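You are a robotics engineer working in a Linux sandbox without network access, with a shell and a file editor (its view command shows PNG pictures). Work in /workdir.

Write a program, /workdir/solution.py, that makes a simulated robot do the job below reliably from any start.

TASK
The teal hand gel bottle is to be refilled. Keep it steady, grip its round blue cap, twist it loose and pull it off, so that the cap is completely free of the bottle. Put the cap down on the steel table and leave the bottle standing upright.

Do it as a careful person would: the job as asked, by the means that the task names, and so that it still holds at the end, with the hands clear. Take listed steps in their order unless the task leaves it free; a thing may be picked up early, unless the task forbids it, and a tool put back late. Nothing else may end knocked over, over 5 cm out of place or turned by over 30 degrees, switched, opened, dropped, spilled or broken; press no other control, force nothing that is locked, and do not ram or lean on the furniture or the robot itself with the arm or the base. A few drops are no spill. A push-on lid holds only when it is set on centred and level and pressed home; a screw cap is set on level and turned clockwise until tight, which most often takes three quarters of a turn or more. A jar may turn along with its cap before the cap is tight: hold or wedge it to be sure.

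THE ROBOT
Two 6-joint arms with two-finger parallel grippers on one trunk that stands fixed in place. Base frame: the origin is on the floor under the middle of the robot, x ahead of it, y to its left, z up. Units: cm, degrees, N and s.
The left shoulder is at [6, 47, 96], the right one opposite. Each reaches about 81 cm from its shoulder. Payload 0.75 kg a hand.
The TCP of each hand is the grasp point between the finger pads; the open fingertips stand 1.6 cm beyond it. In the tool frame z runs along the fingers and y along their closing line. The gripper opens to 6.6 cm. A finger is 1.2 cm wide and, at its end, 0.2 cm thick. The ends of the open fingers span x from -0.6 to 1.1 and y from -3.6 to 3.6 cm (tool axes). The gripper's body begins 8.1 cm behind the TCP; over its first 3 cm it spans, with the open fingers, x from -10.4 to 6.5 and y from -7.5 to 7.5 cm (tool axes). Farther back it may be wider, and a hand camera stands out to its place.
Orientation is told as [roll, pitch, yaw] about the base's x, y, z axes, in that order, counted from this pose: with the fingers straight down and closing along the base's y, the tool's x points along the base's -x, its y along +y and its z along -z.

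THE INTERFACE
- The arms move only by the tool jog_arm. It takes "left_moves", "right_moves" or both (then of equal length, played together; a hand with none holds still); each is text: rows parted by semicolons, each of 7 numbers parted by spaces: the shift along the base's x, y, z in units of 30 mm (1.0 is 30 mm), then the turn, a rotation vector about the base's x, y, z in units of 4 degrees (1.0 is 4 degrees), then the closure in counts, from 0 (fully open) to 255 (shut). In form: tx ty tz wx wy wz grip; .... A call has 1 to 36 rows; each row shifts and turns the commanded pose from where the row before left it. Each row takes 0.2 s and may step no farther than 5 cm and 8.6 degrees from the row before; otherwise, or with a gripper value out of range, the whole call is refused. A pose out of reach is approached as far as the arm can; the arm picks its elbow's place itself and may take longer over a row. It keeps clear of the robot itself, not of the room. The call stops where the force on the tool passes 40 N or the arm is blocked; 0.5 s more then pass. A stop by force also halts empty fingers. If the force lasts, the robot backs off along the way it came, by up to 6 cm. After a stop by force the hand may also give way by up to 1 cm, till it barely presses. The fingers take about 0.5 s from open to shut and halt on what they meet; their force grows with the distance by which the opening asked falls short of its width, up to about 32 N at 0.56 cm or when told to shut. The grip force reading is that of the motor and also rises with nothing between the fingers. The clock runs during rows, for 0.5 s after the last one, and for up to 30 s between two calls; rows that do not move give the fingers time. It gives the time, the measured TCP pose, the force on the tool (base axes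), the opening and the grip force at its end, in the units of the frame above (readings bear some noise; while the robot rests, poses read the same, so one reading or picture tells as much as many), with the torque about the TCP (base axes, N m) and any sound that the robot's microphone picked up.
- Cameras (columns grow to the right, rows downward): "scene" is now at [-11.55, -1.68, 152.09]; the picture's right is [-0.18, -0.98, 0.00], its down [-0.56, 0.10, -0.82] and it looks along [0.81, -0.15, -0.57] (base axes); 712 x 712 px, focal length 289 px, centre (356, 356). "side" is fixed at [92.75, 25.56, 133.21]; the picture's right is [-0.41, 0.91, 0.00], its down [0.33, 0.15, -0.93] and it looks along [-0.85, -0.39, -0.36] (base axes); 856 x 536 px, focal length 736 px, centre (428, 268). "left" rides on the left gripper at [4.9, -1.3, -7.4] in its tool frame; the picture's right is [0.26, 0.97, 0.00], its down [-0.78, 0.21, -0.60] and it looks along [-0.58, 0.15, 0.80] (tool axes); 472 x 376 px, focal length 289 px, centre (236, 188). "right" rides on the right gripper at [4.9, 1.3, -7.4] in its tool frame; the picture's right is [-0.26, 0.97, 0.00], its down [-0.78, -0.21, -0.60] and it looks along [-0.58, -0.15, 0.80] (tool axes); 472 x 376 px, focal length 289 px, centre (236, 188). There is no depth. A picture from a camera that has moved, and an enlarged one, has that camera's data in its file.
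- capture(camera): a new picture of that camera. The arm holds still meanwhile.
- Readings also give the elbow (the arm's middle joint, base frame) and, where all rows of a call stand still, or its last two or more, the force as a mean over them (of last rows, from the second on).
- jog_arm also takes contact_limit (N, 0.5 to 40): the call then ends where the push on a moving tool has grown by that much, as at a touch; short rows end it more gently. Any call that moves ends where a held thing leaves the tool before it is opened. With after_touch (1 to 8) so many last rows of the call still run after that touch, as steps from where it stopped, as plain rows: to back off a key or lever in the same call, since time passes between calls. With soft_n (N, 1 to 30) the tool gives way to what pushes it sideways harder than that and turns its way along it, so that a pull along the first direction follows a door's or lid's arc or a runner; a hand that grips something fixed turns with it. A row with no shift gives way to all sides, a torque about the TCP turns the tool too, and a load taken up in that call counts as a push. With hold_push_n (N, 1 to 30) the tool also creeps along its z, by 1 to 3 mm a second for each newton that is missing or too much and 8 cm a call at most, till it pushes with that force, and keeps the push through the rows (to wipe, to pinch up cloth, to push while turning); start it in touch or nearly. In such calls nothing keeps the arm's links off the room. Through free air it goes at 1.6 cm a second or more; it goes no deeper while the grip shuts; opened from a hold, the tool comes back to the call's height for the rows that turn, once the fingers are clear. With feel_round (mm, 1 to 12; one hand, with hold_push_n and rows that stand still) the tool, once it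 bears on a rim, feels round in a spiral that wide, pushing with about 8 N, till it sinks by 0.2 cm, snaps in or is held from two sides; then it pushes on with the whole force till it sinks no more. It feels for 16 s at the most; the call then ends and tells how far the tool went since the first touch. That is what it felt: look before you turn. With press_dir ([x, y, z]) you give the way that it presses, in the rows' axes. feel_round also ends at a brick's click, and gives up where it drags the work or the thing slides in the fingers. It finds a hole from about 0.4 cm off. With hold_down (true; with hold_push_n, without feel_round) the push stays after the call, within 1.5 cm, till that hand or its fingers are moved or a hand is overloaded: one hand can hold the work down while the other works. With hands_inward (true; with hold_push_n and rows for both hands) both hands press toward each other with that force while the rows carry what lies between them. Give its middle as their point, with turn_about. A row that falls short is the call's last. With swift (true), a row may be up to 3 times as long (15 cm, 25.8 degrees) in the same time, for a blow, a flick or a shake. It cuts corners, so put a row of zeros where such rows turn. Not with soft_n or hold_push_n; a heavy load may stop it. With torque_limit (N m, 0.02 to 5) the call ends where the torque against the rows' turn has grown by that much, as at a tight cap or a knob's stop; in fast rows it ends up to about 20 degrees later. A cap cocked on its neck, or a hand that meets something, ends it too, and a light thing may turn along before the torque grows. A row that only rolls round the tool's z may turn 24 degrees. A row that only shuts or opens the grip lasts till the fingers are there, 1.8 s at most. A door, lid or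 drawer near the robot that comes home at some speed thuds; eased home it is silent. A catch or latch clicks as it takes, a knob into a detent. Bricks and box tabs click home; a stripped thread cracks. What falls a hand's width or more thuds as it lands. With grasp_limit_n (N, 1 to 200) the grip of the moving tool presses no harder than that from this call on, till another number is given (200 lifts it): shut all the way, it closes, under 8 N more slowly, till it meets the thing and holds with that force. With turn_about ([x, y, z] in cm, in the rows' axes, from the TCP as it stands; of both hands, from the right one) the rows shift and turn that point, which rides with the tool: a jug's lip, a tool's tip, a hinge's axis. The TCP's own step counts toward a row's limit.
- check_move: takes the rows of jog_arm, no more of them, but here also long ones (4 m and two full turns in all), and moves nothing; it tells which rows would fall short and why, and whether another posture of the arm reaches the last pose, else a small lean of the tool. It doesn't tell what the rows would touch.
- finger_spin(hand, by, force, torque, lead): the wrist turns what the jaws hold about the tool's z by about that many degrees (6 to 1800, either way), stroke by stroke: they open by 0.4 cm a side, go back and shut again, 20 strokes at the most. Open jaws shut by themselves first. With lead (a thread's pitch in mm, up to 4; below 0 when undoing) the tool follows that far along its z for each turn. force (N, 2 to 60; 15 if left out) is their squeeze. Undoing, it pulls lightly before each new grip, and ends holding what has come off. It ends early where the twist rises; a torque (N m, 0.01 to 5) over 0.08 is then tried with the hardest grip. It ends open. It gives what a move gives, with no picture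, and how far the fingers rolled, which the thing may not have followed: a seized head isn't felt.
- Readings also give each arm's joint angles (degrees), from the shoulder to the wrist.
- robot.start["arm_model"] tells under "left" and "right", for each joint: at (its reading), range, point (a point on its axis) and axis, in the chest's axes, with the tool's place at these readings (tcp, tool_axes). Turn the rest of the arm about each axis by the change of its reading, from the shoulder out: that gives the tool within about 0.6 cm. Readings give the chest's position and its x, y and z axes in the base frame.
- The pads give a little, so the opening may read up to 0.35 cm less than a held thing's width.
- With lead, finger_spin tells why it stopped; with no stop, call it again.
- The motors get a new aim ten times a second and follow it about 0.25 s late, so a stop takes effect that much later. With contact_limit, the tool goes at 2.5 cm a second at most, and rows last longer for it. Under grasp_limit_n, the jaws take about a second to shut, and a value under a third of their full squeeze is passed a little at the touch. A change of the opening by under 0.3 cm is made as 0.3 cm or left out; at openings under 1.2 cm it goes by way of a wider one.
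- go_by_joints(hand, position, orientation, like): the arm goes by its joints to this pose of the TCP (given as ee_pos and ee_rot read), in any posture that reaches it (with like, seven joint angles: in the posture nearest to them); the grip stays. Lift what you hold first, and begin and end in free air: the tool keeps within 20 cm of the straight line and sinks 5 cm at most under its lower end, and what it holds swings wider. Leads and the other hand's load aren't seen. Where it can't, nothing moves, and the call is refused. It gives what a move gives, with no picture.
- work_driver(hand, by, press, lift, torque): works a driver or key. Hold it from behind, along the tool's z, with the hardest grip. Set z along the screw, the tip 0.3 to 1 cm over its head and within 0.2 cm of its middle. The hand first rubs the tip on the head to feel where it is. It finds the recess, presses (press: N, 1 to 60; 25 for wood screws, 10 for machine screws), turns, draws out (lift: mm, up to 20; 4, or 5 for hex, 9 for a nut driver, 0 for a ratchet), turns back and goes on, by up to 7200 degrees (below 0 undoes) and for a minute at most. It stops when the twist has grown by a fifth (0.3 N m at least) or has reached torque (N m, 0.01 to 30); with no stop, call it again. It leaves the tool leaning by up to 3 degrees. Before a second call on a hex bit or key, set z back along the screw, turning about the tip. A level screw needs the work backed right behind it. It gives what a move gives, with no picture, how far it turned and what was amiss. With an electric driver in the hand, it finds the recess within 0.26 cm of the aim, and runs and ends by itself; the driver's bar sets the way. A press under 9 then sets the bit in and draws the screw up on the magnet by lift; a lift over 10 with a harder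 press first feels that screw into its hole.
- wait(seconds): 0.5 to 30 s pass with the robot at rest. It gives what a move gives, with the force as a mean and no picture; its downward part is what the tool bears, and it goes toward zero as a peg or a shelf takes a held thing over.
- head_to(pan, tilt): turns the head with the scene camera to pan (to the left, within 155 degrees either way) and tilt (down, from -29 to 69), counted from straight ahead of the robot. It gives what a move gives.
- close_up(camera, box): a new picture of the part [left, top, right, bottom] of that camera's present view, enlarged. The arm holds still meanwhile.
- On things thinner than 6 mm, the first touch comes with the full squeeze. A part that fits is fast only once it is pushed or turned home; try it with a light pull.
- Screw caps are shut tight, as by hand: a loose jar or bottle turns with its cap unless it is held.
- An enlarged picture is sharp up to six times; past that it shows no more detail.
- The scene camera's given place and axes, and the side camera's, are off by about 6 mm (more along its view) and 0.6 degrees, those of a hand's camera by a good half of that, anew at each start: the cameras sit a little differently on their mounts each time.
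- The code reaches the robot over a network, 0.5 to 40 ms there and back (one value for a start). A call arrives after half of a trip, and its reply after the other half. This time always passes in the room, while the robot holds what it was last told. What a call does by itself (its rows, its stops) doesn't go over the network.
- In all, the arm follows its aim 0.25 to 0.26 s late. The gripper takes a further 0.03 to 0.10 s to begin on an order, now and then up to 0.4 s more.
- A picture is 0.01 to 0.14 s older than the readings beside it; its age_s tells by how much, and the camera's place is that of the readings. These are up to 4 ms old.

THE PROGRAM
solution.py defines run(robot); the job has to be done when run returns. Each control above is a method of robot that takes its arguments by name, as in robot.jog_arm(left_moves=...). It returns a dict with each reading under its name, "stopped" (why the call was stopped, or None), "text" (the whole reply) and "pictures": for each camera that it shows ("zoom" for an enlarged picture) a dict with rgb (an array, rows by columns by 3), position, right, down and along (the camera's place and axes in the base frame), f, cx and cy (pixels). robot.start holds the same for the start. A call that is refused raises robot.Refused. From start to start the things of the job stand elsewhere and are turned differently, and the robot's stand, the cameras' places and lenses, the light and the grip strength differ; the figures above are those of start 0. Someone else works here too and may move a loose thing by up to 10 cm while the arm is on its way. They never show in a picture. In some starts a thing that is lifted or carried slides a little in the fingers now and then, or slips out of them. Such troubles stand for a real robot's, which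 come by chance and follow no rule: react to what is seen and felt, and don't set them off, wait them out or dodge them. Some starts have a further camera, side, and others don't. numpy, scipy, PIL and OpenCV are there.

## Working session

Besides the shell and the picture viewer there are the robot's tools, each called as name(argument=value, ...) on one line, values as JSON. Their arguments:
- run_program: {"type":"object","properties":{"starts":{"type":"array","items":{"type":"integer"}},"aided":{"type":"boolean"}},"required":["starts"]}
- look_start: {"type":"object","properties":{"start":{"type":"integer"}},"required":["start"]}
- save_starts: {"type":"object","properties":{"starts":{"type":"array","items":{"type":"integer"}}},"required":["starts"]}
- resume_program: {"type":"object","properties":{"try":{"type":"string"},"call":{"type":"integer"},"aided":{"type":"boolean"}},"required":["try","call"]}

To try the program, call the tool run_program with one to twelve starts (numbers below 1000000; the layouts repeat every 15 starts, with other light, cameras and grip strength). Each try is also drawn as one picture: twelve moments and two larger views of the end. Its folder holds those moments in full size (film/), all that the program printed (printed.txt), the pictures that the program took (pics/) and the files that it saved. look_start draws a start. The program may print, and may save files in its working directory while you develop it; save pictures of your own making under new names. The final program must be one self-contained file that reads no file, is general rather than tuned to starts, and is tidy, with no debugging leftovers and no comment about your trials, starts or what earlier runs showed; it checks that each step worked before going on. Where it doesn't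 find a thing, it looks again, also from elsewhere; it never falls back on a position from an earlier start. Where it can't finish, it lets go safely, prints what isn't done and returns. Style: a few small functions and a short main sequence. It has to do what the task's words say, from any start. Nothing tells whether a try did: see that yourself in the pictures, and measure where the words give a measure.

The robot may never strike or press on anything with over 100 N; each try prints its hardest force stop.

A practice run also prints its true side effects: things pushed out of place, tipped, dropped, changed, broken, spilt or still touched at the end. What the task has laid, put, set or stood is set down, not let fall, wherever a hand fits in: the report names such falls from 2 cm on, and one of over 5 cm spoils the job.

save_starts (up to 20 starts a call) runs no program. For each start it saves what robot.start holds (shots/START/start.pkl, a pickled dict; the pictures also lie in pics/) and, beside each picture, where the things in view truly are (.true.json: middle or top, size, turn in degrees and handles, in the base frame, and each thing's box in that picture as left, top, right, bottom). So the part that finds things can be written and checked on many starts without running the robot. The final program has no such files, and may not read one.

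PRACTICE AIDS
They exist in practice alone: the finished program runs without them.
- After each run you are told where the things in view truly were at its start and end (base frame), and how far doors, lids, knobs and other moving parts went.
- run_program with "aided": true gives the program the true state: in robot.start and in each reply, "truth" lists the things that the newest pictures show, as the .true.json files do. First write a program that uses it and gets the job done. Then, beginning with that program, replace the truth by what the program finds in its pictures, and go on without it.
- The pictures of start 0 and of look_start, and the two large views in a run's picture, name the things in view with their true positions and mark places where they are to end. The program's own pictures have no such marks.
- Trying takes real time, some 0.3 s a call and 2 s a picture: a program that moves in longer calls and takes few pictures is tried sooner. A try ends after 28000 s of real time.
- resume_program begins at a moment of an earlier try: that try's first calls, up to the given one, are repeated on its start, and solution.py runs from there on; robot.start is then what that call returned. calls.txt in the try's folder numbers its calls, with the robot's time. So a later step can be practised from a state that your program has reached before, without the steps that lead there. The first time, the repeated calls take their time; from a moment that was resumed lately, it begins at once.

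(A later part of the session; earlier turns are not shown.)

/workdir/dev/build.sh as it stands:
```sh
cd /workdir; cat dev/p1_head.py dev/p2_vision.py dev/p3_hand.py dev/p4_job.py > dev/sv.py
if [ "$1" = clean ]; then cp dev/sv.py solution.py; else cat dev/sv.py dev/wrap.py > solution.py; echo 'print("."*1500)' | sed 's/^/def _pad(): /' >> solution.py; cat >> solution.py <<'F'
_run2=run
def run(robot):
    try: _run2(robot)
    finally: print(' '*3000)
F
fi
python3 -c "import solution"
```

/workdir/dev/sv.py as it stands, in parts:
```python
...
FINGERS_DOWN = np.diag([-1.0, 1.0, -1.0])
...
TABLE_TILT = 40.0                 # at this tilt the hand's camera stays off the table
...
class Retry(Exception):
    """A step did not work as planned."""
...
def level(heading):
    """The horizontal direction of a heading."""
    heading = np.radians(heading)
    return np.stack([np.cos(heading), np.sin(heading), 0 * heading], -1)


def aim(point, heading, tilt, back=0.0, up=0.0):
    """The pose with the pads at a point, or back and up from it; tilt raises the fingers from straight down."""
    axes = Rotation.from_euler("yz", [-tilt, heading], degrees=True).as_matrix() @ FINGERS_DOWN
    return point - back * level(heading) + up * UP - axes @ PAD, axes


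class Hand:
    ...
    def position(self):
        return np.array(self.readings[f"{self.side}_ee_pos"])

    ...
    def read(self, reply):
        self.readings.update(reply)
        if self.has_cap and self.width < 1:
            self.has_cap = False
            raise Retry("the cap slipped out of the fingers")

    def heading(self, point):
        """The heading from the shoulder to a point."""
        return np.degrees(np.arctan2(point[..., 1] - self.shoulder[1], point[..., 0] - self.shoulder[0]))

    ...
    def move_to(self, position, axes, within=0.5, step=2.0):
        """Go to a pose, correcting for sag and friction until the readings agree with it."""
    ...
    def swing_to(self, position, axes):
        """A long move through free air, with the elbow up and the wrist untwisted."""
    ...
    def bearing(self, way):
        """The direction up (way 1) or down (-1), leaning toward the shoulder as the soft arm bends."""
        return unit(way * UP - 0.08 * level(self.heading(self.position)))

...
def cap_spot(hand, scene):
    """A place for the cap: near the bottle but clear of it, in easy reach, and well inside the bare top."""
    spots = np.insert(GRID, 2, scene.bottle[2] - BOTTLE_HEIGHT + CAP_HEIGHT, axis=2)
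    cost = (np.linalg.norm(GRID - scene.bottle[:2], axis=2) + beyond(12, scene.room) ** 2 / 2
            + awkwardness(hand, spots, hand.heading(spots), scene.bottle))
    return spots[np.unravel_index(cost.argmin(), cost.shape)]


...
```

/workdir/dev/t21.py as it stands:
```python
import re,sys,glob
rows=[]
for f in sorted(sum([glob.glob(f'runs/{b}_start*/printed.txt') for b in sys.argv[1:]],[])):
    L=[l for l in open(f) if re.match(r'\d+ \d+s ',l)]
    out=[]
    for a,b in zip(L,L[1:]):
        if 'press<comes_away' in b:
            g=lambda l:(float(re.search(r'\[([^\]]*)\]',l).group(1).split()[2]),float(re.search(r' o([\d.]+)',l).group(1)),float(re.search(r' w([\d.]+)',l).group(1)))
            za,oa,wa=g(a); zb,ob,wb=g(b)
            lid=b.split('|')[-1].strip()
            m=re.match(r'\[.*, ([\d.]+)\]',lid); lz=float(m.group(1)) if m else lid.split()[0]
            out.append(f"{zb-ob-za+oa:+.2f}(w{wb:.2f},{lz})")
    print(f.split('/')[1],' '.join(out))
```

```bash
cd /workdir && cat dev/p3_hand.py dev/p4_job.py
```

```text
# ---------------------------------------------------------------- moving

def level(heading):
    """The horizontal direction of a heading."""
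    heading = np.radians(heading)
    return np.stack([np.cos(heading), np.sin(heading), 0 * heading], -1)


def aim(point, heading, tilt, back=0.0, up=0.0):
    """The pose with the pads at a point, or back and up from it; tilt raises the fingers from straight down."""
    axes = Rotation.from_euler("yz", [-tilt, heading], degrees=True).as_matrix() @ FINGERS_DOWN
    return point - back * level(heading) + up * UP - axes @ PAD, axes


class Hand:
    """One arm with its gripper and camera."""

    def __init__(self, robot, side, readings):
        self.robot, self.side = robot, side
        self.readings = readings  # the latest reply, shared by both hands
        self.shoulder = SHOULDER[side]
        self.sign = np.sign(self.shoulder[1])
        self.jaws, self.squeeze = OPEN, FIRM
        self.has_cap = False
        self.camera_shift = camera_offset(readings["pictures"][side], self.position, self.axes)

    @property
    def position(self):
        return np.array(self.readings[f"{self.side}_ee_pos"])

    @property
    def axes(self):
        return Rotation.from_euler("xyz", self.readings[f"{self.side}_ee_rot"], degrees=True).as_matrix() @ FINGERS_DOWN

    @property
    def width(self):
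        return self.readings[f"{self.side}_gripper_width"]

    @property
    def load(self):
        """The upward force on the hand."""
        return self.readings[f"{self.side}_contact_force"][2]

    def read(self, reply):
        self.readings.update(reply)
        if self.has_cap and self.width < 1:
            self.has_cap = False
            raise Retry("the cap slipped out of the fingers")

    def heading(self, point):
        """The heading from the shoulder to a point."""
        return np.degrees(np.arctan2(point[..., 1] - self.shoulder[1], point[..., 0] - self.shoulder[0]))

    def facing(self):
        return np.degrees(np.arctan2(-self.axes[0, 1], self.axes[1, 1]))

    def distance(self, point):
        return np.linalg.norm(point[..., :2] - self.shoulder[:2], axis=-1)

    def span(self, point, heading, tilt):
        """How far the wrist would be from the shoulder."""
        fingers = np.sin(np.radians(tilt)) * level(heading) - np.cos(np.radians(tilt)) * UP
        return np.linalg.norm(point - HAND_LENGTH * fingers - self.shoulder, axis=-1)

    def play(self, row, count, **options):
        rows = ";".join([" ".join(f"{v:.4f}" for v in row) + f" {self.jaws}"] * count)
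        self.read(self.robot.jog_arm(**{f"{self.side}_moves": rows}, grasp_limit_n=self.squeeze, **options))

    def jog(self, shift=(0, 0, 0), turn=(0, 0, 0), step=2.0):
        """Shift and turn the commanded pose, by at most step cm in a row."""
        count = int(np.clip(np.ceil(max(np.linalg.norm(shift) / step, np.linalg.norm(turn) / 6)), 1, 36))
        self.play(np.r_[np.divide(shift, 3), np.divide(turn, 4)] / count, count)

    def move_to(self, position, axes, within=0.5, step=2.0):
        """Go to a pose, correcting for sag and friction until the readings agree with it."""
        for _ in range(10):
            shift, turn = position - self.position, Rotation.from_matrix(axes @ self.axes.T).as_rotvec(degrees=True)
            aligned = np.linalg.norm(turn) < 4
            if aligned and np.linalg.norm(shift) < within:
                return
            if -4 < shift[2] < 0:
                shift[2] *= 0.75  # short descents overshoot
            self.jog(shift, turn * (not aligned), step)
        if np.linalg.norm(position - self.position) > within + 0.5:
            raise Retry(f"the {self.side} hand did not get where it should")

    def swing_to(self, position, axes):
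        """A long move through free air, with the elbow up and the wrist untwisted."""
        angles = Rotation.from_matrix(axes @ FINGERS_DOWN).as_euler("xyz", degrees=True)
        like = [float(-self.sign * self.heading(position)), 10, 0, 90, 0, 40, 0]
        self.read(self.robot.go_by_joints(hand=self.side, position=position.tolist(),
                                          orientation=angles.tolist(), like=like))
        if np.linalg.norm(position - self.position) > 5:
            raise Retry(f"the {self.side} arm was stopped on its way")

    def bearing(self, way):
        """The direction up (way 1) or down (-1), leaning toward the shoulder as the soft arm bends."""
        return unit(way * UP - 0.08 * level(self.heading(self.position)))

    def press(self, way, force, seconds, **options):
        """Creep up or down until the hand bears with that force."""
        self.play(np.zeros(6), int(5 * seconds), hold_push_n=force, press_dir=self.bearing(way).tolist(), **options)

    def grip(self, jaws, squeeze=FIRM):
        self.jaws, self.squeeze, self.has_cap = jaws, squeeze, False
        self.jog()
        if self.readings["stopped"]:
            self.jog()

    def sight(self, expected, within):
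        """Measure the cap anew in this hand's readings; the fingertips show where the camera truly sits."""
        for _ in range(2):
            self.read(self.robot.capture(camera=self.side))
            pic = self.readings["pictures"][self.side]
            self.camera_shift = max(self.camera_shift, camera_offset(pic, self.position, self.axes), key=lambda s: s[1])
            cap = find_cap({**pic, "position": pic["position"] + self.axes @ self.camera_shift[0]}, expected, within)
            if cap is not None:
                return cap
        raise Retry("the cap is not where it was seen")

    def close_in(self, cap, heading, tilt, *stops):
        """Approach the cap by stops (back, up, tolerance, doubt of its place), measuring it at each."""
        for back, up, within, doubt in stops:
            self.move_to(*aim(cap, heading, tilt, back, up), within)
            cap = self.sight(cap, doubt)
        return cap

    def let_go(self):
        """Take the load off before opening, or the open jaws would wedge on the bottle."""
        self.squeeze = GENTLE
        for _ in range(6):
            if self.load > 3.5:
                self.jog(-1.5 * self.bearing(-1), step=0.7)
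        self.grip(OPEN)

    def withdraw(self):
        """Let go of anything but a lifted cap, draw the hand clear of the table and park it."""
        if self.jaws == SHUT and not self.has_cap:
            self.let_go()
        if self.position[2] < 108:
            self.move_to(self.position + 3 * UP, self.axes, within=1.2, step=0.7)
            self.move_to(self.position + 11 * unit(0.1 * UP - self.axes[:, 2]), self.axes, within=3)
            self.jog(max(0, 112 - self.position[2]) * UP)
        parking = aim(self.shoulder, 0, 0, back=-21, up=20)
        if np.linalg.norm(parking[0] - self.position) > 3:
            try:
                self.swing_to(*parking)
            except self.robot.Refused:
                self.move_to(*parking, within=3)


# ---------------------------------------------------------------- looking and planning

def views(robot, hands):
    """Pictures of the table with their cameras' names: from the head, then from each raised hand."""
    for pan, tilt in ((0, 46), (30, 42), (-30, 42), (0, 30)):
        robot.head_to(pan=pan, tilt=tilt)
        yield "scene", robot.capture(camera="scene")["pictures"]["scene"]
    for hand in hands:
        hand.swing_to(*aim(hand.shoulder, -42 * hand.sign, 12, back=-25, up=28))
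        yield hand.side, robot.capture(camera=hand.side)["pictures"][hand.side]


def inspect(robot, camera, pic, bottle):
    """From an enlarged picture: the bottle's exact place, and whether the cap is on it."""
    middle = bottle - BOTTLE_HEIGHT / 2 * UP
    half = 13 * pic["f"] / np.linalg.norm(middle - pic["position"])
    box = (project(pic, middle) + [[-half], [half]]).clip(0, np.array(pic["rgb"].shape[1::-1]))
    zoom = robot.close_up(camera=camera, box=box.astype(int).ravel().tolist())["pictures"]["zoom"]
    teal, blue = colour_masks(zoom)
    bottle = fit_outline(zoom, teal, BODY, bottle)[0]
    return bottle, sample(blue, project(zoom, bottle + 0.7 * silhouette(zoom, CAP, bottle)[0][None])).mean() > 0.5


def clear_hands(hands):
    for hand in sorted(hands, key=lambda hand: -hand.position[2]):
        hand.withdraw()


def survey(robot, hands):
    """Clear the view, then find the standing bottle, its cap and the free room on the table."""
    clear_hands(hands)
    trouble = "the bottle is not seen standing upright"
    for camera, pic in views(robot, hands):
        bottle = find_bottle(pic)
        if bottle is not None:
            bottle, capped = inspect(robot, camera, pic, bottle)
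            cap = bottle if capped else find_loose_cap(pic, bottle)
            if cap is not None or any(hand.has_cap for hand in hands):
                return Scene(bottle, cap, capped, free_table(pic, bottle))
            trouble = "the cap is seen neither on the bottle nor on the table"
    raise Retry(trouble)


def beyond(value, limit):
    return np.maximum(value - limit, 0)


def awkwardness(hand, point, heading, bottle):
    """How badly a hand at a point on the table would crowd the bottle, or stretch or fold its arm."""
    clearance = np.min([np.linalg.norm((point - back * level(heading) - bottle)[..., :2], axis=-1) - width
                        for back, width in ((0, 7.2), (7, 11), (16, 9))], axis=0)
    stretch = beyond(hand.span(point + 15 * UP, heading, TABLE_TILT), EASY_SPAN)
    return 20 * beyond(4, clearance) + 10 * stretch + 3 * beyond(50, hand.distance(point))


def cap_spot(hand, scene):
    """A place for the cap: near the bottle but clear of it, in easy reach, and well inside the bare top."""
    spots = np.insert(GRID, 2, scene.bottle[2] - BOTTLE_HEIGHT + CAP_HEIGHT, axis=2)
    cost = (np.linalg.norm(GRID - scene.bottle[:2], axis=2) + beyond(12, scene.room) ** 2 / 2
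            + awkwardness(hand, spots, hand.heading(spots), scene.bottle))
    return spots[np.unravel_index(cost.argmin(), cost.shape)]


def sweep(turner, cap, tilt, holder):
    """The first and last heading of a stroke: as far as the arm reaches and the holding hand allows."""
    headings = turner.heading(cap) + np.arange(-50, 51)
    spans = turner.span(cap, headings, tilt)
    free = (spans < max(EASY_SPAN, spans.min() + 2)) & (abs(headings - holder.facing()) > HANDS_APART)
    if free.sum() < 20:
        raise Retry("there is no room to twist the cap")
    return headings[free][[0, -1]]


# ---------------------------------------------------------------- the steps

def bear_down(hand):
    """Pinch the bottle's shoulder gently, bear down on it, then pinch it harder and keep pressing."""
    hand.grip(SHUT, GENTLE)
    if not 4.3 < hand.width < 6.4:
        raise Retry("the fingers missed the bottle's shoulder")
    hand.press(-1, 17, seconds=3)
    hand.squeeze = SNUG
    hand.press(-1, 17, seconds=2, hold_down=True)
    if hand.load < 12:
        raise Retry("the hand does not bear on the bottle")


def hold_bottle(hand, cap):
    """Reach in level, turned away from the other arm, and take the bottle by its shoulder; gives the cap's place."""
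    tilt = np.interp(hand.distance(cap), [68, 77], [82, 87])
    headings = hand.heading(cap) - hand.sign * np.arange(31)
    heading = headings[abs(hand.span(cap, headings, tilt) - 51).argmin()]
    hand.swing_to(*aim(cap, heading, tilt, back=18, up=7))
    cap = hand.close_in(cap, heading, tilt, (16, -1, 1.5, 14), (6, -1, 0.8, 6), (0, -1.3, 0.6, 3))
    hand.move_to(*aim(cap, heading, tilt, up=-4.0), within=0.35, step=0.7)
    bear_down(hand)
    return cap


def reach_for(hand, cap, heading, tilt):
    """Bring the open hand near the cap, and measure the cap from there."""
    hand.swing_to(*aim(cap, heading, tilt, back=12, up=max(9, 111 - cap[2])))
    return hand.close_in(cap, heading, tilt, (11, 5, 2.0, 10), (6, 3, 1.2, 5))


def grip_cap(hand, cap, heading, tilt, depth):
    """Come down on the cap and shut the pads at that depth below its top; gives the cap's place."""
    cap = hand.close_in(cap, heading, tilt, (0, 1.3, 0.7, 2.5))
    hand.move_to(*aim(cap, heading, tilt, up=-depth), within=0.35, step=0.7)
    hand.grip(SHUT)
    if not 1.2 < hand.width < 3.3:
        raise Retry("the fingers missed the cap")
    return cap


def comes_away(turner, holder, force):
    """Pull at the cap, and go on pulling once it stirs; tells whether it rose off the held bottle."""
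    gap = turner.position[2] - holder.position[2]
    for pull, seconds in ((force, 4), (10, 2), (14, 2)):
        turner.press(1, pull, seconds)
        rise = turner.position[2] - holder.position[2] - gap
        if not 0.4 < rise < 2:
            break
    return rise > 1.5 and turner.width > 2


def twist_off(turner, holder, cap):
    """Turn the cap counter-clockwise, with a pull after each stroke, until it comes away; gives where it was."""
    tilt = np.interp(turner.distance(cap), [50, 69], [37, 62])
    cap = reach_for(turner, cap, turner.heading(cap) - 10 * turner.sign, tilt)
    first, last = sweep(turner, cap, tilt, holder)
    for turned in np.arange(0, 1100, last - first):
        cap = grip_cap(turner, cap, first, tilt, depth=0.45)
        turner.jog(turn=(last - first) * UP)
        if comes_away(turner, holder, np.interp(turned, [300, 700], [5, 14])):
            turner.has_cap = True
            turner.move_to(*aim(cap, last, tilt, back=5, up=11), within=2)
            return cap
        turner.grip(OPEN)
        if holder.load < 12:
            bear_down(holder)
    raise Retry("the cap does not come loose")


def set_down(hand, spot, heading):
    """Lower the cap until the table bears it, and let go."""
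    hand.move_to(*aim(spot, heading, TABLE_TILT, up=2.5), within=1.0, step=1.5)
    hand.press(-1, 4, seconds=5)
    if hand.position[2] > spot[2] + 2:
        raise Retry("the cap did not reach the table")
    hand.grip(OPEN)


def put_cap_down(hand, scene):
    """Carry the lifted cap over a free spot and set it down there."""
    spot = cap_spot(hand, scene)
    above = aim(spot, hand.heading(spot), TABLE_TILT, up=15)
    if np.linalg.norm(above[0] - hand.position) > 25:
        hand.swing_to(*above)
    hand.move_to(*above, within=2)
    set_down(hand, spot, hand.heading(spot))


def replace_fallen_cap(hands, scene):
    """Pick up a cap that fell on the table, and set it down properly."""
    ways = [(hand, hand.heading(scene.cap) + turn) for turn in (0, -20, 20, -40, 40, -60, 60) for hand in hands]
    hand, heading = min(ways, key=lambda way: awkwardness(way[0], scene.cap, way[1], scene.bottle))
    cap = reach_for(hand, scene.cap, heading, TABLE_TILT)
    cap = grip_cap(hand, cap, heading, TABLE_TILT, depth=0.0)
    hand.has_cap = True
    set_down(hand, cap, heading)


def work(hands, scene):
    """Do what is left of the job, from the state in which the scene was found."""
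    turner, holder = sorted(hands, key=lambda hand: (not hand.has_cap, hand.distance(scene.bottle)))
    if scene.capped:
        cap = hold_bottle(holder, scene.bottle)
        scene = scene._replace(bottle=twist_off(turner, holder, cap))
        holder.withdraw()
    if turner.has_cap:
        put_cap_down(turner, scene)
    else:
        replace_fallen_cap(hands, scene)


def run(robot):
    readings = dict(robot.start)
    hands = [Hand(robot, side, readings) for side in SHOULDER]
    placed, trouble = False, None
    for _ in range(ATTEMPTS):
        try:
            scene = survey(robot, hands)
            if placed and not scene.capped:
                print("Done: the cap lies on the table and the open bottle stands upright.")
                return
            work(hands, scene)
            placed = True
        except (Retry, robot.Refused) as error:
            trouble = error
            print(f"Trying again: {trouble}.")
    try:
        clear_hands(hands)
    except (Retry, robot.Refused) as error:
        print(f"The hands are not clear: {error}.")
    print(f"Not done: the cap is not seen put down beside the upright bottle, as {trouble}.")
```

```bash
cd /workdir && cat dev/wrap.py dev/dig.sh dev/show.sh; bash dev/show.sh 030_start61 220 | head -40
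```

```text
# ---- development logging
import sys as _sys, time as _time
np.set_printoptions(precision=2, suppress=True, linewidth=220)
def _hr(e):
    A=Rotation.from_euler('xyz',e,degrees=True).as_matrix()@FINGERS_DOWN
    return np.degrees([np.arctan2(-A[0,1],A[1,1]),np.arccos(-A[2,2]),np.arcsin(A[2,1])]).round().astype(int)
class _Log:
    def __init__(s, robot): s._r, s.start, s.Refused, s.n = robot, robot.start, robot.Refused, 0
    def __getattr__(s, name):
        def call(**kw):
            f=_sys._getframe(1); names=[]
            while f and f.f_code.co_name not in ('_run','run'): names.append(f.f_code.co_name); f=f.f_back
            s.n+=1
            try: r=getattr(s._r,name)(**kw)
            except Exception as e: print(s.n,name,'REFUSED',e); raise
            if name in ('jog_arm','go_by_joints'):
                h=kw.get('hand') or ('left' if 'left_moves' in kw else 'right'); o='right' if h=='left' else 'left'
                F=np.array(r[h+'_contact_force']).round().astype(int); t=''
                if 'truth' in r:
                    d={x['name']:x for x in r['truth']}
                    t=' | '.join((f"{d[k]['centre']} {d[k]['yaw']:.0f} {d[k]['tilt']}" if k!='lid' or d[k]['centre'][2]<100.9 or d[k]['centre'][2]>102 else f"{d[k]['centre'][2]} {d[k]['yaw']:.0f}") for k in('hand gel bottle','lid') if k in d)
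                extra=[l for l in r['text'].split('head pan')[-1].split('\n')[1:] if l and not l.startswith(('stopped','force stops')) and 'stopped in' not in l and 'so far' not in l]+['SHORT '+l.split('can:')[-1] for l in r['text'].split('\n') if 'out of reach' in l]
                print(f"{s.n} {r['time']:.0f}s {'<'.join([n for n in names if n not in('jog','play')][:2])} {h[0].upper()} {np.array(r[h+'_ee_pos'])} r{_hr(r[h+'_ee_rot'])} q{np.array(r[h+'_joint angles'][3:]).round().astype(int)} F{F} w{r[h+'_gripper_width']:.2f} o{r[o+'_ee_pos'][2]:.2f} w{r[o+'_gripper_width']:.2f} F{r[o+'_contact_force'][2]:.0f} {t}",*(['STOP',r['stopped']] if r['stopped'] else []),*extra)
            return r
        return call
_fo=fit_outline
_fits=[]
def fit_outline(pic,mask,profile,top):
    t,sh=_fo(pic,mask,profile,top)
    if len(profile)!=3: print('   fit body',t,round(float(sh),2))
    else: _fits.append(round(float(sh),2))
    return t,sh
_fc=find_cap
def find_cap(pic,e,w):
    _fits.clear(); t=_fc(pic,e,w); print('   fit cap',t,_fits); return t
_cs=cap_spot
def cap_spot(h,s):
    r=_cs(h,s); print('   SPOT',r,'d',h.distance(r).round(),'room',s.room[int(r[0]/CELL),int((r[1]+70)/CELL)].round(1)); return r
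_sw=sweep
def sweep(t,c,tilt,h):
    r=_sw(t,c,tilt,h); print('   SWEEP',t.side,'d',t.distance(c).round(),'tilt',round(tilt),r-t.heading(c),'holder',h.facing().round()); return r
_run=run
def run(robot): _run(_Log(robot))
cd /workdir; python3 dev/t21.py $1; grep -c 'Done' runs/$1_start*/printed.txt | grep -v ':1'; grep 'Not done\|Trying\|STOP\|heard\|SHORT\|REFUSED\|None' runs/$1_start*/printed.txt | sed 's/runs.//; s/.printed.txt//; s/  */ /g' | cut -c1-${2:-300}
for d in $(ls -d runs/$1_start* | sort -V); do echo -n "$(basename $d) "; grep 'bear_down\|let_go' $d/printed.txt | sed -E 's/.*\[ *[-0-9.]+ +[-0-9.]+ +([0-9.]+) *\] r.* F\[.* (-?[0-9]+)\] w([0-9.]+) o.*/\1 F\2 w\3/' | sed -n '1p;3p;4p;$p' | tr '\n' '|'; echo; done
grep -v '^ *$' /workdir/runs/$1/printed.txt | grep -v '^  File\|^    \S' | sed 's/\[ */[/g; s/  */ /g' | cut -c1-${2:-220}
1 2s swing_to<withdraw R [27.75 -46.95 115.78] r[0 1 0] q[94 0 110 0] F[10 1 10] w6.59 o112.24 w6.59 F-2 [48.5, -0.7, 95.8] 96 0 | 101.1 96
2 4s swing_to<withdraw L [27.83 46.85 115.72] r[0 1 0] q[94 0 110 0] F[10 -1 8] w6.59 o115.75 w6.59 F8 [48.5, -0.7, 95.8] 96 0
 fit body [51.05 -0.55 102.02] 0.91
 fit body [49.65 -0.64 103.03] 0.67
6 go_by_joints REFUSED it found no way there; nothing moved
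Trying again: it found no way there; nothing moved.
 fit body [50.96 -0.56 102.13] 0.91
 fit body [49.62 -0.64 103.06] 0.63
10 10s swing_to<hold_bottle L [45.78 16.86 110.28] r[-77 82 0] q[106 -86 -60 67] F[1 -2 5] w6.59 o115.68 w6.59 F4 [48.5, -0.7, 95.8] 96 0 | 101.1 96
11 12s move_to<close_in L [46.16 15.34 102.36] r[-77 82 0] q[111 -77 -60 52] F[2 -1 6] w6.59 o115.68 w6.59 F3 [48.5, -0.7, 95.8] 96 0 | 101.1 96
 fit cap [51.92 0.11 101.98] [0.85, 0.77, 0.79]
13 14s move_to<close_in L [50.26 6.08 100.92] r[-78 81 -1] q[92 -75 -51 58] F[-14 9 2] w6.59 o115.70 w6.59 F4 [48.5, -0.7, 95.8] 96 0 | 101.1 96
 fit cap [51.45 -0.02 102.3 ] [0.75, 0.77, 0.77]
15 15s move_to<close_in L [51.52 0.06 101.18] r[-78 81 -1] q[79 -77 -45 64] F[-16 12 2] w6.59 o115.70 w6.59 F3 [48.5, -0.7, 95.8] 96 0 | 101.1 96
 fit cap [50.94 0.23 102.25] [0.73, 0.75, 0.73]
17 17s move_to<hold_bottle L [51.35 0.13 99.8 ] r[-77 82 0] q[80 -74 -45 60] F[3 -3 5] w6.59 o115.70 w6.59 F2 [48.5, -0.7, 95.8] 96 0 | 101.1 96
18 18s move_to<hold_bottle L [50.9 0.3 98.9] r[-77 82 0] q[82 -72 -45 57] F[4 -2 6] w6.59 o115.70 w6.59 F3 [48.5, -0.7, 95.8] 96 0 | 101.1 96
19 19s grip<bear_down L [50.78 0.24 98.88] r[-77 82 0] q[82 -72 -46 57] F[4 -1 5] w5.14 o115.70 w6.59 F2 [48.6, -0.7, 95.8] 96 0 | 101.2 96
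20 23s press<bear_down L [50.82 0.32 98.84] r[-77 85 0] q[84 -66 -48 52] F[5 -3 20] w5.18 o115.71 w6.59 F3 [48.7, -0.7, 95.8] 97 0 | 101.1 97
21 25s press<bear_down L [50.87 0.36 98.87] r[-77 86 -1] q[84 -65 -48 51] F[6 -3 21] w5.11 o115.72 w6.59 F3 [48.7, -0.6, 95.8] 96 0 | 101.2 96
22 28s swing_to<reach_for R [44.33 -9.94 110.72] r[56 56 0] q[94 28 32 -35] F[-9 -8 -2] w6.59 o98.88 w5.00 F21 [48.7, -0.6, 95.8] 96 0 | 101.1 96
23 29s move_to<close_in R [44.99 -8.73 109.03] r[56 57 0] q[94 31 28 -37] F[2 1 6] w6.59 o98.88 w5.00 F22 [48.7, -0.6, 95.8] 96 0 | 101.1 96
 fit cap [49.02 -1.4 102.94] [0.87, 0.83, 0.87]
25 30s move_to<close_in R [45.52 -6.44 106.19] r[56 56 0] q[93 30 25 -37] F[-11 -11 -3] w6.59 o98.88 w5.00 F23 [48.7, -0.6, 95.8] 96 0 | 101.1 96
 fit cap [49.03 -1.51 102.72] [0.75, 0.7, 0.73]
 SWEEP right d 63.0 tilt 57 [-40. 40.] holder -77.0
27 32s move_to<close_in R [49.36 -1.43 104.69] r[7 57 -1] q[61 -53 57 70] F[-11 -20 -4] w6.59 o98.88 w5.00 F21 [48.7, -0.6, 95.8] 96 0 | 101.1 96
 fit cap [48.56 -0.64 101.58] [0.58, 0.58, 0.54]
29 34s move_to<grip_cap R [48.77 -0.52 102.94] r[6 58 -1] q[62 -55 56 74] F[3 5 6] w6.59 o98.88 w5.00 F22 [48.7, -0.6, 95.8] 96 0 | 101.1 96
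30 34s move_to<grip_cap R [48.6 -0.56 101.83] r[6 58 0] q[64 -56 55 77] F[2 4 6] w6.59 o98.88 w5.00 F22 [48.7, -0.6, 95.8] 96 0 | 101.1 96
31 35s move_to<grip_cap R [48.56 -0.55 101.5 ] r[6 58 -1] q[65 -57 55 77] F[2 6 6] w6.59 o98.88 w5.00 F23 [48.7, -0.6, 95.8] 96 0 | 101.1 96
32 36s grip<grip_cap R [48.77 -0.74 101.54] r[6 58 -1] q[65 -58 55 78] F[-3 -2 5] w2.77 o98.88 w5.00 F22 [48.8, -0.6, 95.8] 96 0 | 101.1 96
33 39s twist_off<work R [49.22 -1. 102.82] r[85 59 -2] q[68 58 50 -79] F[-9 -6 6] w2.77 o98.93 w4.96 F23 [48.7, -0.6, 95.8] 97 0 | 101.3 179
34 44s press<comes_away R [48.8 -1.21 102.97] r[87 56 0] q[64 53 54 -73] F[-18 -13 -13] w2.74 o98.96 w4.96 F23 [48.4, -0.9, 95.9] 96 1 | 101.3 180
35 45s grip<twist_off R [48.59 -0.99 103.36] r[86 57 1] q[64 54 55 -72] F[-10 -7 -6] w6.59 o98.88 w5.00 F23 [48.5, -0.8, 95.8] 96 0 | 101.2 -180
36 48s move_to<close_in R [48.46 -0.55 104.56] r[7 57 -2] q[60 -54 58 70] F[-10 -21 -5] w6.59 o98.88 w5.00 F24 [48.5, -0.8, 95.8] 96 0 | 101.2 -180
37 49s move_to<close_in R [48.6 -0.3 104.22] r[7 58 -2] q[60 -55 58 72] F[1 5 6] w6.59 o98.88 w5.00 F23 [48.5, -0.8, 95.8] 96 0 | 101.2 -180
38 50s move_to<close_in R [48.65 -0.58 102.95] r[6 58 -2] q[62 -56 57 74] F[4 9 6] w6.59 o98.88 w5.00 F24 [48.5, -0.8, 95.8] 96 0 | 101.2 -180
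 fit cap [48.31 -0.96 101.51] [0.78, 0.74, 0.7]
40 51s move_to<grip_cap R [48.5 -0.83 101.42] r[6 58 -2] q[65 -57 55 77] F[8 18 8] w6.59 o98.88 w5.00 F22 [48.5, -0.8, 95.8] 96 0 | 101.2 -180
```

```bash
cd /workdir && cp -r dev dev_bak5 && python3 - <<'E'
p='dev/p3_hand.py'
s=open(p).read()
old=s[s.index('    def swing_to('):s.index('    def bearing(')]
new='''    def swing_to(self, position, axes):
        """A long move through free air: by the joints, with elbow up and wrist untwisted, or else straight."""
        angles = Rotation.from_matrix(axes @ FINGERS_DOWN).as_euler("xyz", degrees=True)
        like = [float(-self.sign * self.heading(position)), 10, 0, 90, 0, 40, 0]
        try:
            self.read(self.robot.go_by_joints(hand=self.side, position=position.tolist(),
                                              orientation=angles.tolist(), like=like))
        except self.robot.Refused:
            self.move_to(position, axes, within=3)
        if np.linalg.norm(position - self.position) > 5:
            raise Retry(f"the {self.side} arm was stopped on its way")

'''
s=s.replace(old,new)
old='''            try:
                self.swing_to(*parking)
            except self.robot.Refused:
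                self.move_to(*parking, within=3)
'''
assert old in s
s=s.replace(old,'''            self.swing_to(*parking)
''')
open(p,'w').write(s)
E
bash dev/build.sh
cat > dev/exp50.py <<'E'

# experiment: every go_by_joints is refused
class _NoJoints:
    def __init__(s, r): s._r, s.start, s.Refused = r, r.start, r.Refused
    def __getattr__(s, name):
        if name == 'go_by_joints':
            def f(**kw): raise s._r.Refused('forced')
            return f
        return getattr(s._r, name)
_run3=run
def run(robot):
    try: _run3(_NoJoints(robot))
    finally: print(' '*3000)
E
cat dev/sv.py dev/wrap.py dev/exp50.py > solution.py; python3 -c "import solution"; ls runs | tail -3
```

```text
030_start62
030_start63
030_start64
```

run_program(starts=[61,3,7,12], aided=true)

```text
start 61: the program ran to its end; ended at 141 s after 85 calls; force stops 0; side effects: none; picture: runs/031_start61/film.png
truly, at the start (base frame, cm): hand gel bottle middle [48.5, -0.7, 95.8], turned 96.0 degrees; lid middle [48.5, -0.7, 101.1], turned 96.0 degrees; water bottle cap middle [47.4, 42.0, 90.7], turned -45.0 degrees
truly, at the end (base frame, cm): hand gel bottle middle [48.5, -0.7, 95.8], turned 93.0 degrees; water bottle cap middle [47.4, 42.0, 90.7], turned -45.0 degrees

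start 3: the program ran to its end; ended at 122 s after 71 calls; force stops 0; side effects: none; picture: runs/031_start3/film.png
truly, at the start (base frame, cm): hand gel bottle middle [39.8, 9.0, 95.8], turned -107.0 degrees; lid middle [39.8, 9.0, 101.1], turned -107.0 degrees; water bottle cap middle [47.4, 42.0, 90.7], turned -45.0 degrees
truly, at the end (base frame, cm): hand gel bottle middle [39.5, 9.1, 95.8], turned -106.0 degrees; water bottle cap middle [47.4, 42.0, 90.7], turned -45.0 degrees; lid middle [48.5, 20.9, 90.8], turned 170.0 degrees

start 7: the program ran to its end; ended at 141 s after 87 calls; force stops 0; side effects: none; picture: runs/031_start7/film.png
truly, at the start (base frame, cm): hand gel bottle middle [46.1, 11.5, 95.8], turned 48.0 degrees; lid middle [46.1, 11.5, 101.1], turned 47.0 degrees; water bottle cap middle [47.4, 42.0, 90.7], turned -45.0 degrees
truly, at the end (base frame, cm): hand gel bottle middle [45.8, 11.5, 95.8], turned 46.0 degrees; water bottle cap middle [47.4, 42.0, 90.7], turned -45.0 degrees; lid middle [51.0, 25.0, 90.8], turned -23.0 degrees

start 12: the program ran to its end; ended at 169 s after 110 calls; force stops 0; side effects: none; picture: runs/031_start12/film.png
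truly, at the start (base frame, cm): hand gel bottle middle [55.2, -12.6, 95.8], turned -55.0 degrees; lid middle [55.2, -12.6, 101.1], turned -55.0 degrees
truly, at the end (base frame, cm): hand gel bottle middle [54.4, -13.0, 95.8], turned -57.0 degrees; water bottle cap middle [47.4, 42.0, 90.7], turned -45.0 degrees
```

```bash
cd /workdir && bash dev/dig.sh 031; bash dev/show.sh 031_start12 200 | head -60
```

```text
031_start12 -0.01(w2.73,101.2) +0.03(w2.79,101.3) +0.03(w2.79,101.4) +0.04(w2.79,101.4) +0.04(w2.82,101.4) +5.24(w2.79,107.7)
031_start3 +0.01(w2.81,101.3) -0.01(w2.81,101.4) +4.27(w2.81,105.7)
031_start61 +0.10(w2.74,101.3) +0.05(w2.74,101.4) +0.11(w2.74,101.5) +2.92(w2.77,104.4)
031_start7 -0.00(w2.79,101.3) +0.00(w2.82,101.4) +0.02(w2.79,101.5) +1.54(w2.82,103.0) +4.11(w2.82,107.1)
031_start12:1 go_by_joints REFUSED forced
031_start12:3 go_by_joints REFUSED forced
031_start12:8 go_by_joints REFUSED forced
031_start12:9 14s move_to<swing_to L [ 40.3 10.99 110.89] r[-42 71 -6] q[114 -63 4 71] F[-7 8 0] w6.60 o115.92 w6.60 F1 [55.2, -12.6, 95.8] -55 0 | 101.1 -55 SHORT row 21 (row 21: the arm can't take that pose from this posture; short by 1.5 cm and 3.0 degrees)
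031_start12:10 15s move_to<swing_to L [ 40.43 10.57 110.94] r[-42 71 -6] q[114 -79 4 87] F[-6 8 0] w6.60 o115.91 w6.60 F2 [55.2, -12.6, 95.8] -55 0 | 101.1 -55 SHORT row 1 (row 1: the arm can't take that pose from this posture; short by 1.7 cm and 3.0 degrees)
031_start12:11 16s move_to<swing_to L [ 40.37 10.15 110.89] r[-43 72 -6] q[114 -87 3 95] F[-8 8 2] w6.60 o115.91 w6.60 F2 [55.2, -12.6, 95.8] -55 0 | 101.1 -55 SHORT row 1 (row 1: the arm can't take that pose from this posture; short by 1.5 cm and 3.0 degrees)
031_start12:12 18s move_to<swing_to L [ 43.34 2.54 109.6 ] r[-49 85 0] q[ 106 -176 21 176] F[-9 10 -1] w6.60 o115.92 w6.60 F1 [55.2, -12.6, 95.8] -55 0 | 101.1 -55 SHORT row 5 (row 5: joint 4, 6 at its end (1 is at the shoulder); short by 0.8 cm and 2.0 degrees)
031_start12:24 go_by_joints REFUSED forced
031_start12:100 go_by_joints REFUSED forced
031_start12:112 go_by_joints REFUSED forced
031_start3:1 go_by_joints REFUSED forced
031_start3:6 go_by_joints REFUSED forced
031_start3:19 go_by_joints REFUSED forced
031_start3:61 go_by_joints REFUSED forced
031_start3:67 go_by_joints REFUSED forced
031_start3:73 go_by_joints REFUSED forced
031_start61:1 go_by_joints REFUSED forced
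031_start61:3 go_by_joints REFUSED forced
031_start61:8 go_by_joints REFUSED forced
031_start61:24 go_by_joints REFUSED forced
031_start61:76 go_by_joints REFUSED forced
031_start61:87 go_by_joints REFUSED forced
031_start7:1 go_by_joints REFUSED forced
031_start7:6 go_by_joints REFUSED forced
031_start7:19 go_by_joints REFUSED forced
031_start7:77 go_by_joints REFUSED forced
031_start7:88 go_by_joints REFUSED forced
031_start3 98.23 F5 w5.42|98.09 F24 w5.39|98.12 F16 w5.34|98.16 F-1 w6.61|
031_start7 98.41 F6 w5.54|98.37 F23 w5.48|98.33 F16 w5.57|98.38 F1 w6.60|
031_start12 98.57 F3 w5.76|98.69 F20 w5.55|98.71 F16 w5.49|98.87 F2 w6.60|
031_start61 99.63 F6 w5.14|99.72 F22 w5.03|99.73 F16 w5.03|99.62 F-2 w6.59|
1 go_by_joints REFUSED forced
2 3s move_to<swing_to R [27.7 -46.96 115.85] r[0 1 0] q[94 0 110 0] F[7 0 3] w6.60 o112.26 w6.60 F-11 [55.2, -12.6, 95.8] -55 0 | 101.1 -55
3 go_by_joints REFUSED forced
4 8s move_to<swing_to L [27.62 46.98 116.26] r[0 1 0] q[93 0 111 0] F[4 0 -2] w6.60 o115.89 w6.60 F1 [55.2, -12.6, 95.8] -55 0
 fit body [56.33 -12.06 101.5 ] 0.89
 fit body [55.17 -12.05 102.07] 0.65
8 go_by_joints REFUSED forced
9 14s move_to<swing_to L [40.3 10.99 110.89] r[-42 71 -6] q[114 -63 4 71] F[-7 8 0] w6.60 o115.92 w6.60 F1 [55.2, -12.6, 95.8] -55 0 | 101.1 -55 SHORT row 21 (row 21: the arm can't take that pose from
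10 15s move_to<swing_to L [40.43 10.57 110.94] r[-42 71 -6] q[114 -79 4 87] F[-6 8 0] w6.60 o115.91 w6.60 F2 [55.2, -12.6, 95.8] -55 0 | 101.1 -55 SHORT row 1 (row 1: the arm can't take that pose from
11 16s move_to<swing_to L [40.37 10.15 110.89] r[-43 72 -6] q[114 -87 3 95] F[-8 8 2] w6.60 o115.91 w6.60 F2 [55.2, -12.6, 95.8] -55 0 | 101.1 -55 SHORT row 1 (row 1: the arm can't take that pose from
12 18s move_to<swing_to L [43.34 2.54 109.6 ] r[-49 85 0] q[106 -176 21 176] F[-9 10 -1] w6.60 o115.92 w6.60 F1 [55.2, -12.6, 95.8] -55 0 | 101.1 -55 SHORT row 5 (row 5: joint 4, 6 at its end (1 is at
13 19s move_to<close_in L [44.8 0.15 101.5 ] r[-49 85 1] q[104 -175 32 176] F[-8 11 4] w6.60 o115.93 w6.60 F2 [55.2, -12.6, 95.8] -55 0 | 101.1 -55
 fit cap [54. -13.82 102.7 ] [0.75, 0.77, 0.79]
15 21s move_to<close_in L [50.05 -8.76 101.94] r[-49 85 1] q[74 -168 19 168] F[-12 15 1] w6.60 o115.94 w6.60 F2 [55.2, -12.6, 95.8] -55 0 | 101.1 -55
 fit cap [54.57 -13.58 102.4 ] [0.92, 0.94, 0.88]
17 22s move_to<close_in L [54.48 -13.68 101.21] r[-49 85 1] q[44 -147 6 146] F[-17 8 7] w6.60 o115.95 w6.60 F1 [55.2, -12.6, 95.8] -55 0 | 101.1 -55
 fit cap [54.7 -13.27 102.29] [0.83, 0.81, 0.83]
19 24s move_to<hold_bottle L [54.68 -13.49 99.68] r[-49 86 0] q[45 -160 8 160] F[3 -1 5] w6.60 o115.96 w6.60 F1 [55.2, -12.6, 95.8] -55 0 | 101.1 -55
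20 25s move_to<hold_bottle L [54.63 -13.23 98.62] r[-49 85 0] q[47 -164 9 164] F[5 -5 4] w6.60 o115.97 w6.60 F1 [55.2, -12.6, 95.8] -55 0 | 101.1 -55
21 26s grip<bear_down L [54.66 -13.18 98.57] r[-49 85 0] q[47 -164 10 164] F[1 -2 3] w5.76 o115.98 w6.60 F1 [55.1, -12.6, 95.8] -55 0 | 101.1 -55
22 30s press<bear_down L [54.41 -13.08 98.7 ] r[-49 90 0] q[50 -172 17 172] F[8 -11 19] w5.61 o115.99 w6.60 F1 [55.0, -12.5, 95.8] -56 1 | 101.2 -56
23 32s press<bear_down L [54.36 -13.05 98.69] r[-49 91 0] q[50 -171 19 171] F[12 -16 20] w5.55 o116.00 w6.60 F1 [55.0, -12.5, 95.8] -55 1 | 101.2 -55
24 go_by_joints REFUSED forced
25 36s move_to<swing_to R [45.88 -21.9 111.62] r[45 49 0] q[100 21 41 -29] F[-12 -6 -5] w6.60 o98.67 w5.55 F20 [55.0, -12.5, 95.8] -55 1 | 101.2 -55
26 37s move_to<close_in R [47.12 -20.74 108.33] r[45 50 0] q[102 24 34 -32] F[1 -1 7] w6.60 o98.66 w5.55 F20 [55.0, -12.5, 95.8] -55 1 | 101.2 -55
 fit cap [55.15 -12.84 101.59] [0.96, 0.98, 0.99]
28 38s move_to<close_in R [50.73 -17.11 104.89] r[45 49 0] q[96 24 31 -31] F[-11 -7 -2] w6.60 o98.66 w5.55 F20 [55.0, -12.5, 95.8] -55 1 | 101.2 -55
 fit cap [55.34 -13.03 101.63] [0.94, 0.94, 0.92]
 SWEEP right d 60.0 tilt 49 [-1. 46.] holder -49.0
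30 40s move_to<close_in R [55.55 -12.99 103.85] r[33 50 0] q[82 -2 30 3] F[-13 -11 -5] w6.60 o98.66 w5.55 F20 [55.0, -12.5, 95.8] -55 1 | 101.2 -55
 fit cap [55.46 -13.22 101.49] [0.88, 0.87, 0.87]
32 41s move_to<grip_cap R [55.62 -12.89 102.44] r[33 50 0] q[83 -3 27 3] F[1 -1 7] w6.60 o98.65 w5.55 F21 [55.0, -12.5, 95.8] -55 1 | 101.2 -55
33 42s move_to<grip_cap R [55.52 -13.05 101.46] r[33 50 0] q[85 -3 25 3] F[0 2 7] w6.60 o98.65 w5.55 F20 [55.0, -12.5, 95.8] -55 0 | 101.2 -55
34 43s grip<grip_cap R [55.72 -13.28 101.4 ] r[33 50 0] q[85 -2 25 3] F[3 0 7] w2.76 o98.62 w5.55 F20 [55.0, -12.5, 95.8] -55 0 | 101.1 -55
35 45s twist_off<work R [55.49 -12.67 102.39] r[80 51 0] q[66 49 61 -74] F[-14 -4 5] w2.76 o98.62 w5.55 F21 [55.0, -12.5, 95.8] -55 0 | 101.2 -12
36 50s press<comes_away R [55.22 -12.86 102.43] r[81 49 1] q[63 46 64 -72] F[-18 -2 -13] w2.73 o98.67 w5.55 F21 [54.8, -12.6, 95.8] -56 0 | 101.2 -10
37 51s grip<twist_off R [55.46 -13.13 102.72] r[81 49 1] q[62 46 65 -71] F[-11 -4 -5] w6.60 o98.62 w5.55 F21 [54.8, -12.6, 95.8] -56 0 | 101.2 -10
38 53s move_to<close_in R [55.98 -13.16 102.08] r[33 48 -1] q[81 -4 30 3] F[17 11 1] w6.60 o98.62 w5.55 F20 [54.8, -12.6, 95.8] -56 0 | 101.2 -10
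39 54s move_to<close_in R [55.51 -13.23 102.71] r[33 47 -2] q[81 -5 32 4] F[3 1 -8] w6.60 o98.62 w5.55 F21 [54.8, -12.6, 95.8] -56 0 | 101.2 -10
 fit cap [55.23 -13.47 101.57] [0.95, 0.88, 0.94]
41 55s move_to<grip_cap R [55.42 -13.27 102.24] r[33 48 -2] q[83 -5 30 4] F[18 13 1] w6.60 o98.62 w5.55 F20 [54.8, -12.6, 95.8] -56 0 | 101.2 -10
42 55s move_to<grip_cap R [55.36 -13.31 101.86] r[33 48 -2] q[84 -5 29 4] F[17 11 1] w6.60 o98.62 w5.55 F20 [54.8, -12.6, 95.8] -56 0 | 101.2 -10
43 56s move_to<grip_cap R [55.25 -13.38 101.44] r[33 48 -2] q[84 -5 28 4] F[18 12 2] w6.60 o98.62 w5.55 F20 [54.8, -12.6, 95.8] -56 0 | 101.2 -10
44 57s grip<grip_cap R [55.3 -13.46 101.47] r[33 48 -2] q[84 -5 28 4] F[12 7 1] w2.82 o98.62 w5.55 F20 [54.8, -12.6, 95.8] -56 0 | 101.2 -10
45 59s twist_off<work R [54.82 -13.35 102.54] r[81 49 -1] q[67 47 62 -74] F[-17 -2 -3] w2.82 o98.67 w5.55 F20 [54.5, -12.9, 95.8] -56 0 | 101.3 36
46 64s press<comes_away R [54.67 -13.48 102.57] r[81 48 1] q[65 45 64 -72] F[-22 -5 -14] w2.79 o98.67 w5.55 F21 [54.3, -13.0, 95.8] -56 1 | 101.3 36
47 65s grip<twist_off R [54.94 -13.54 102.96] r[81 49 1] q[64 46 64 -72] F[2 2 -6] w6.60 o98.62 w5.55 F21 [54.4, -13.0, 95.8] -56 0 | 101.2 34
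48 67s move_to<close_in R [55.62 -13.35 103.41] r[33 48 -2] q[81 -5 31 4] F[18 13 1] w6.60 o98.62 w5.55 F21 [54.4, -12.9, 95.8] -56 0 | 101.2 34
 fit cap [54.78 -13.79 101.57] [0.9, 0.89, 0.89]
50 68s move_to<grip_cap R [54.8 -13.88 102.1 ] r[33 48 -2] q[86 -6 28 5] F[17 12 1] w6.60 o98.62 w5.55 F21 [54.4, -12.9, 95.8] -56 0 | 101.2 34
51 69s move_to<grip_cap R [54.88 -13.77 102.28] r[33 49 -2] q[86 -7 27 6] F[13 8 1] w6.60 o98.62 w5.55 F20 [54.4, -12.9, 95.8] -56 0 | 101.2 34
52 70s move_to<grip_cap R [54.9 -13.66 102.25] r[33 50 -2] q[86 -7 26 6] F[10 6 3] w6.60 o98.62 w5.55 F20 [54.4, -12.9, 95.8] -56 0 | 101.2 34
53 70s move_to<grip_cap R [54.8 -13.66 101.91] r[33 50 -2] q[87 -7 25 6] F[8 5 5] w6.60 o98.62 w5.55 F21 [54.4, -12.9, 95.8] -56 0 | 101.2 34
54 71s move_to<grip_cap R [54.84 -13.61 101.91] r[33 50 -2] q[87 -7 25 6] F[5 3 5] w6.60 o98.62 w5.55 F22 [54.4, -12.9, 95.8] -56 0 | 101.2 34
55 72s move_to<grip_cap R [54.88 -13.73 101.68] r[33 50 -2] q[88 -7 24 6] F[3 5 6] w6.60 o98.62 w5.55 F20 [54.4, -12.9, 95.8] -56 0 | 101.2 34
56 73s grip<grip_cap R [54.99 -13.85 101.62] r[33 50 -2] q[88 -8 24 6] F[4 2 6] w2.82 o98.62 w5.55 F21 [54.4, -12.9, 95.8] -56 0 | 101.2 34
57 75s twist_off<work R [54.75 -13.37 102.7 ] r[80 52 -3] q[71 50 58 -78] F[-10 2 1] w2.82 o98.64 w5.55 F22 [54.4, -13.0, 95.8] -56 0 | 101.3 80
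58 79s press<comes_away R [54.54 -13.56 102.79] r[81 50 -1] q[68 48 62 -75] F[-16 -2 -14] w2.79 o98.70 w5.55 F21 [54.2, -13.1, 95.8] -56 1 | 101.4 81
59 80s grip<twist_off R [54.82 -13.94 102.92] r[81 50 -1] q[68 48 62 -75] F[-1 0 -3] w6.60 o98.64 w5.55 F22 [54.3, -13.0, 95.8] -56 0 | 101.3 82
60 82s move_to<close_in R [55.09 -13.61 102.38] r[34 47 -1] q[83 -4 30 3] F[15 10 0] w6.60 o98.64 w5.55 F21 [54.3, -13.0, 95.8] -56 0 | 101.3 82
```

View /workdir/runs/031_start12/film.png

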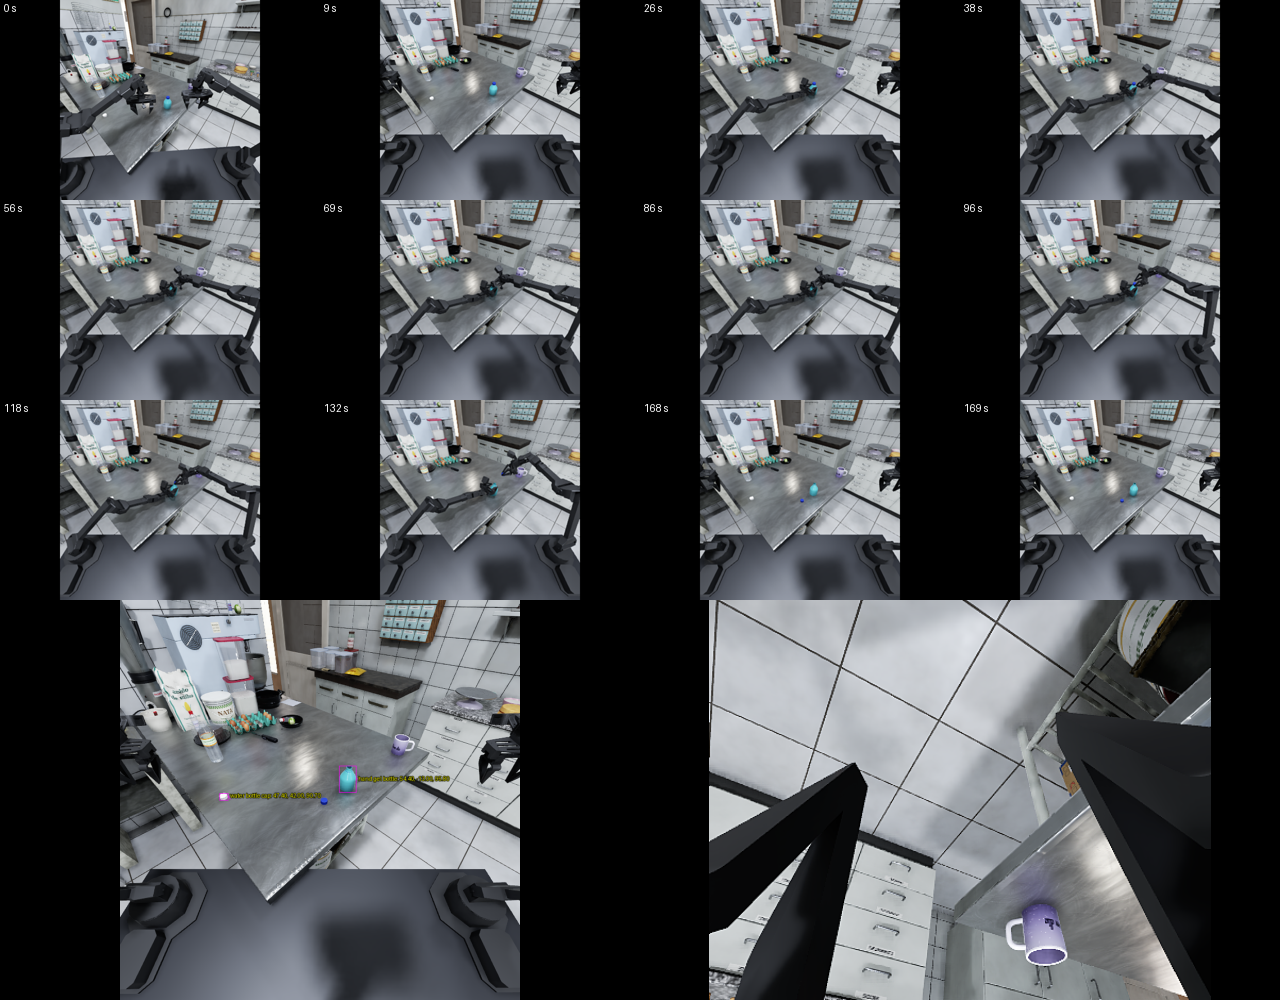

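```bash
cd /workdir && cat > dev/exp51.py <<'E'

# experiment: the first survey is 10 cm off, and the cap is dropped once on its way
_state={'off':True,'drop':True}
_sv=survey
def survey(robot,hands):
    s=_sv(robot,hands)
    if _state['off']:
        _state['off']=False
        rng=np.random.default_rng(int(abs(s.bottle[0])*1000))
        d=10*level(rng.uniform(0,360))
        print('   OFFSET',d)
        _state['rng']=rng
        s=s._replace(bottle=s.bottle+d,cap=s.cap+d)
    return s
_pcd=put_cap_down
def put_cap_down(hand,scene):
    if _state['drop']:
        _state['drop']=False
        if _state['rng'].random()<0.5:
            spot = cap_spot(hand, scene)
            hand.move_to(*aim(spot, hand.heading(spot), TABLE_TILT, up=12), within=2)
        print('   DROP at',hand.position)
        hand.robot.jog_arm(**{hand.side+'_moves':'0 0 0 0 0 0 0;0 0 0 0 0 0 0;0 0 0 0 0 0 255'})
    _pcd(hand,scene)
_run3=run
def run(robot):
    try: _run3(robot)
    finally: print(' '*3000)
E
cat dev/sv.py dev/wrap.py dev/exp51.py > solution.py; python3 -c "import solution"
```

```text
(no output)
```

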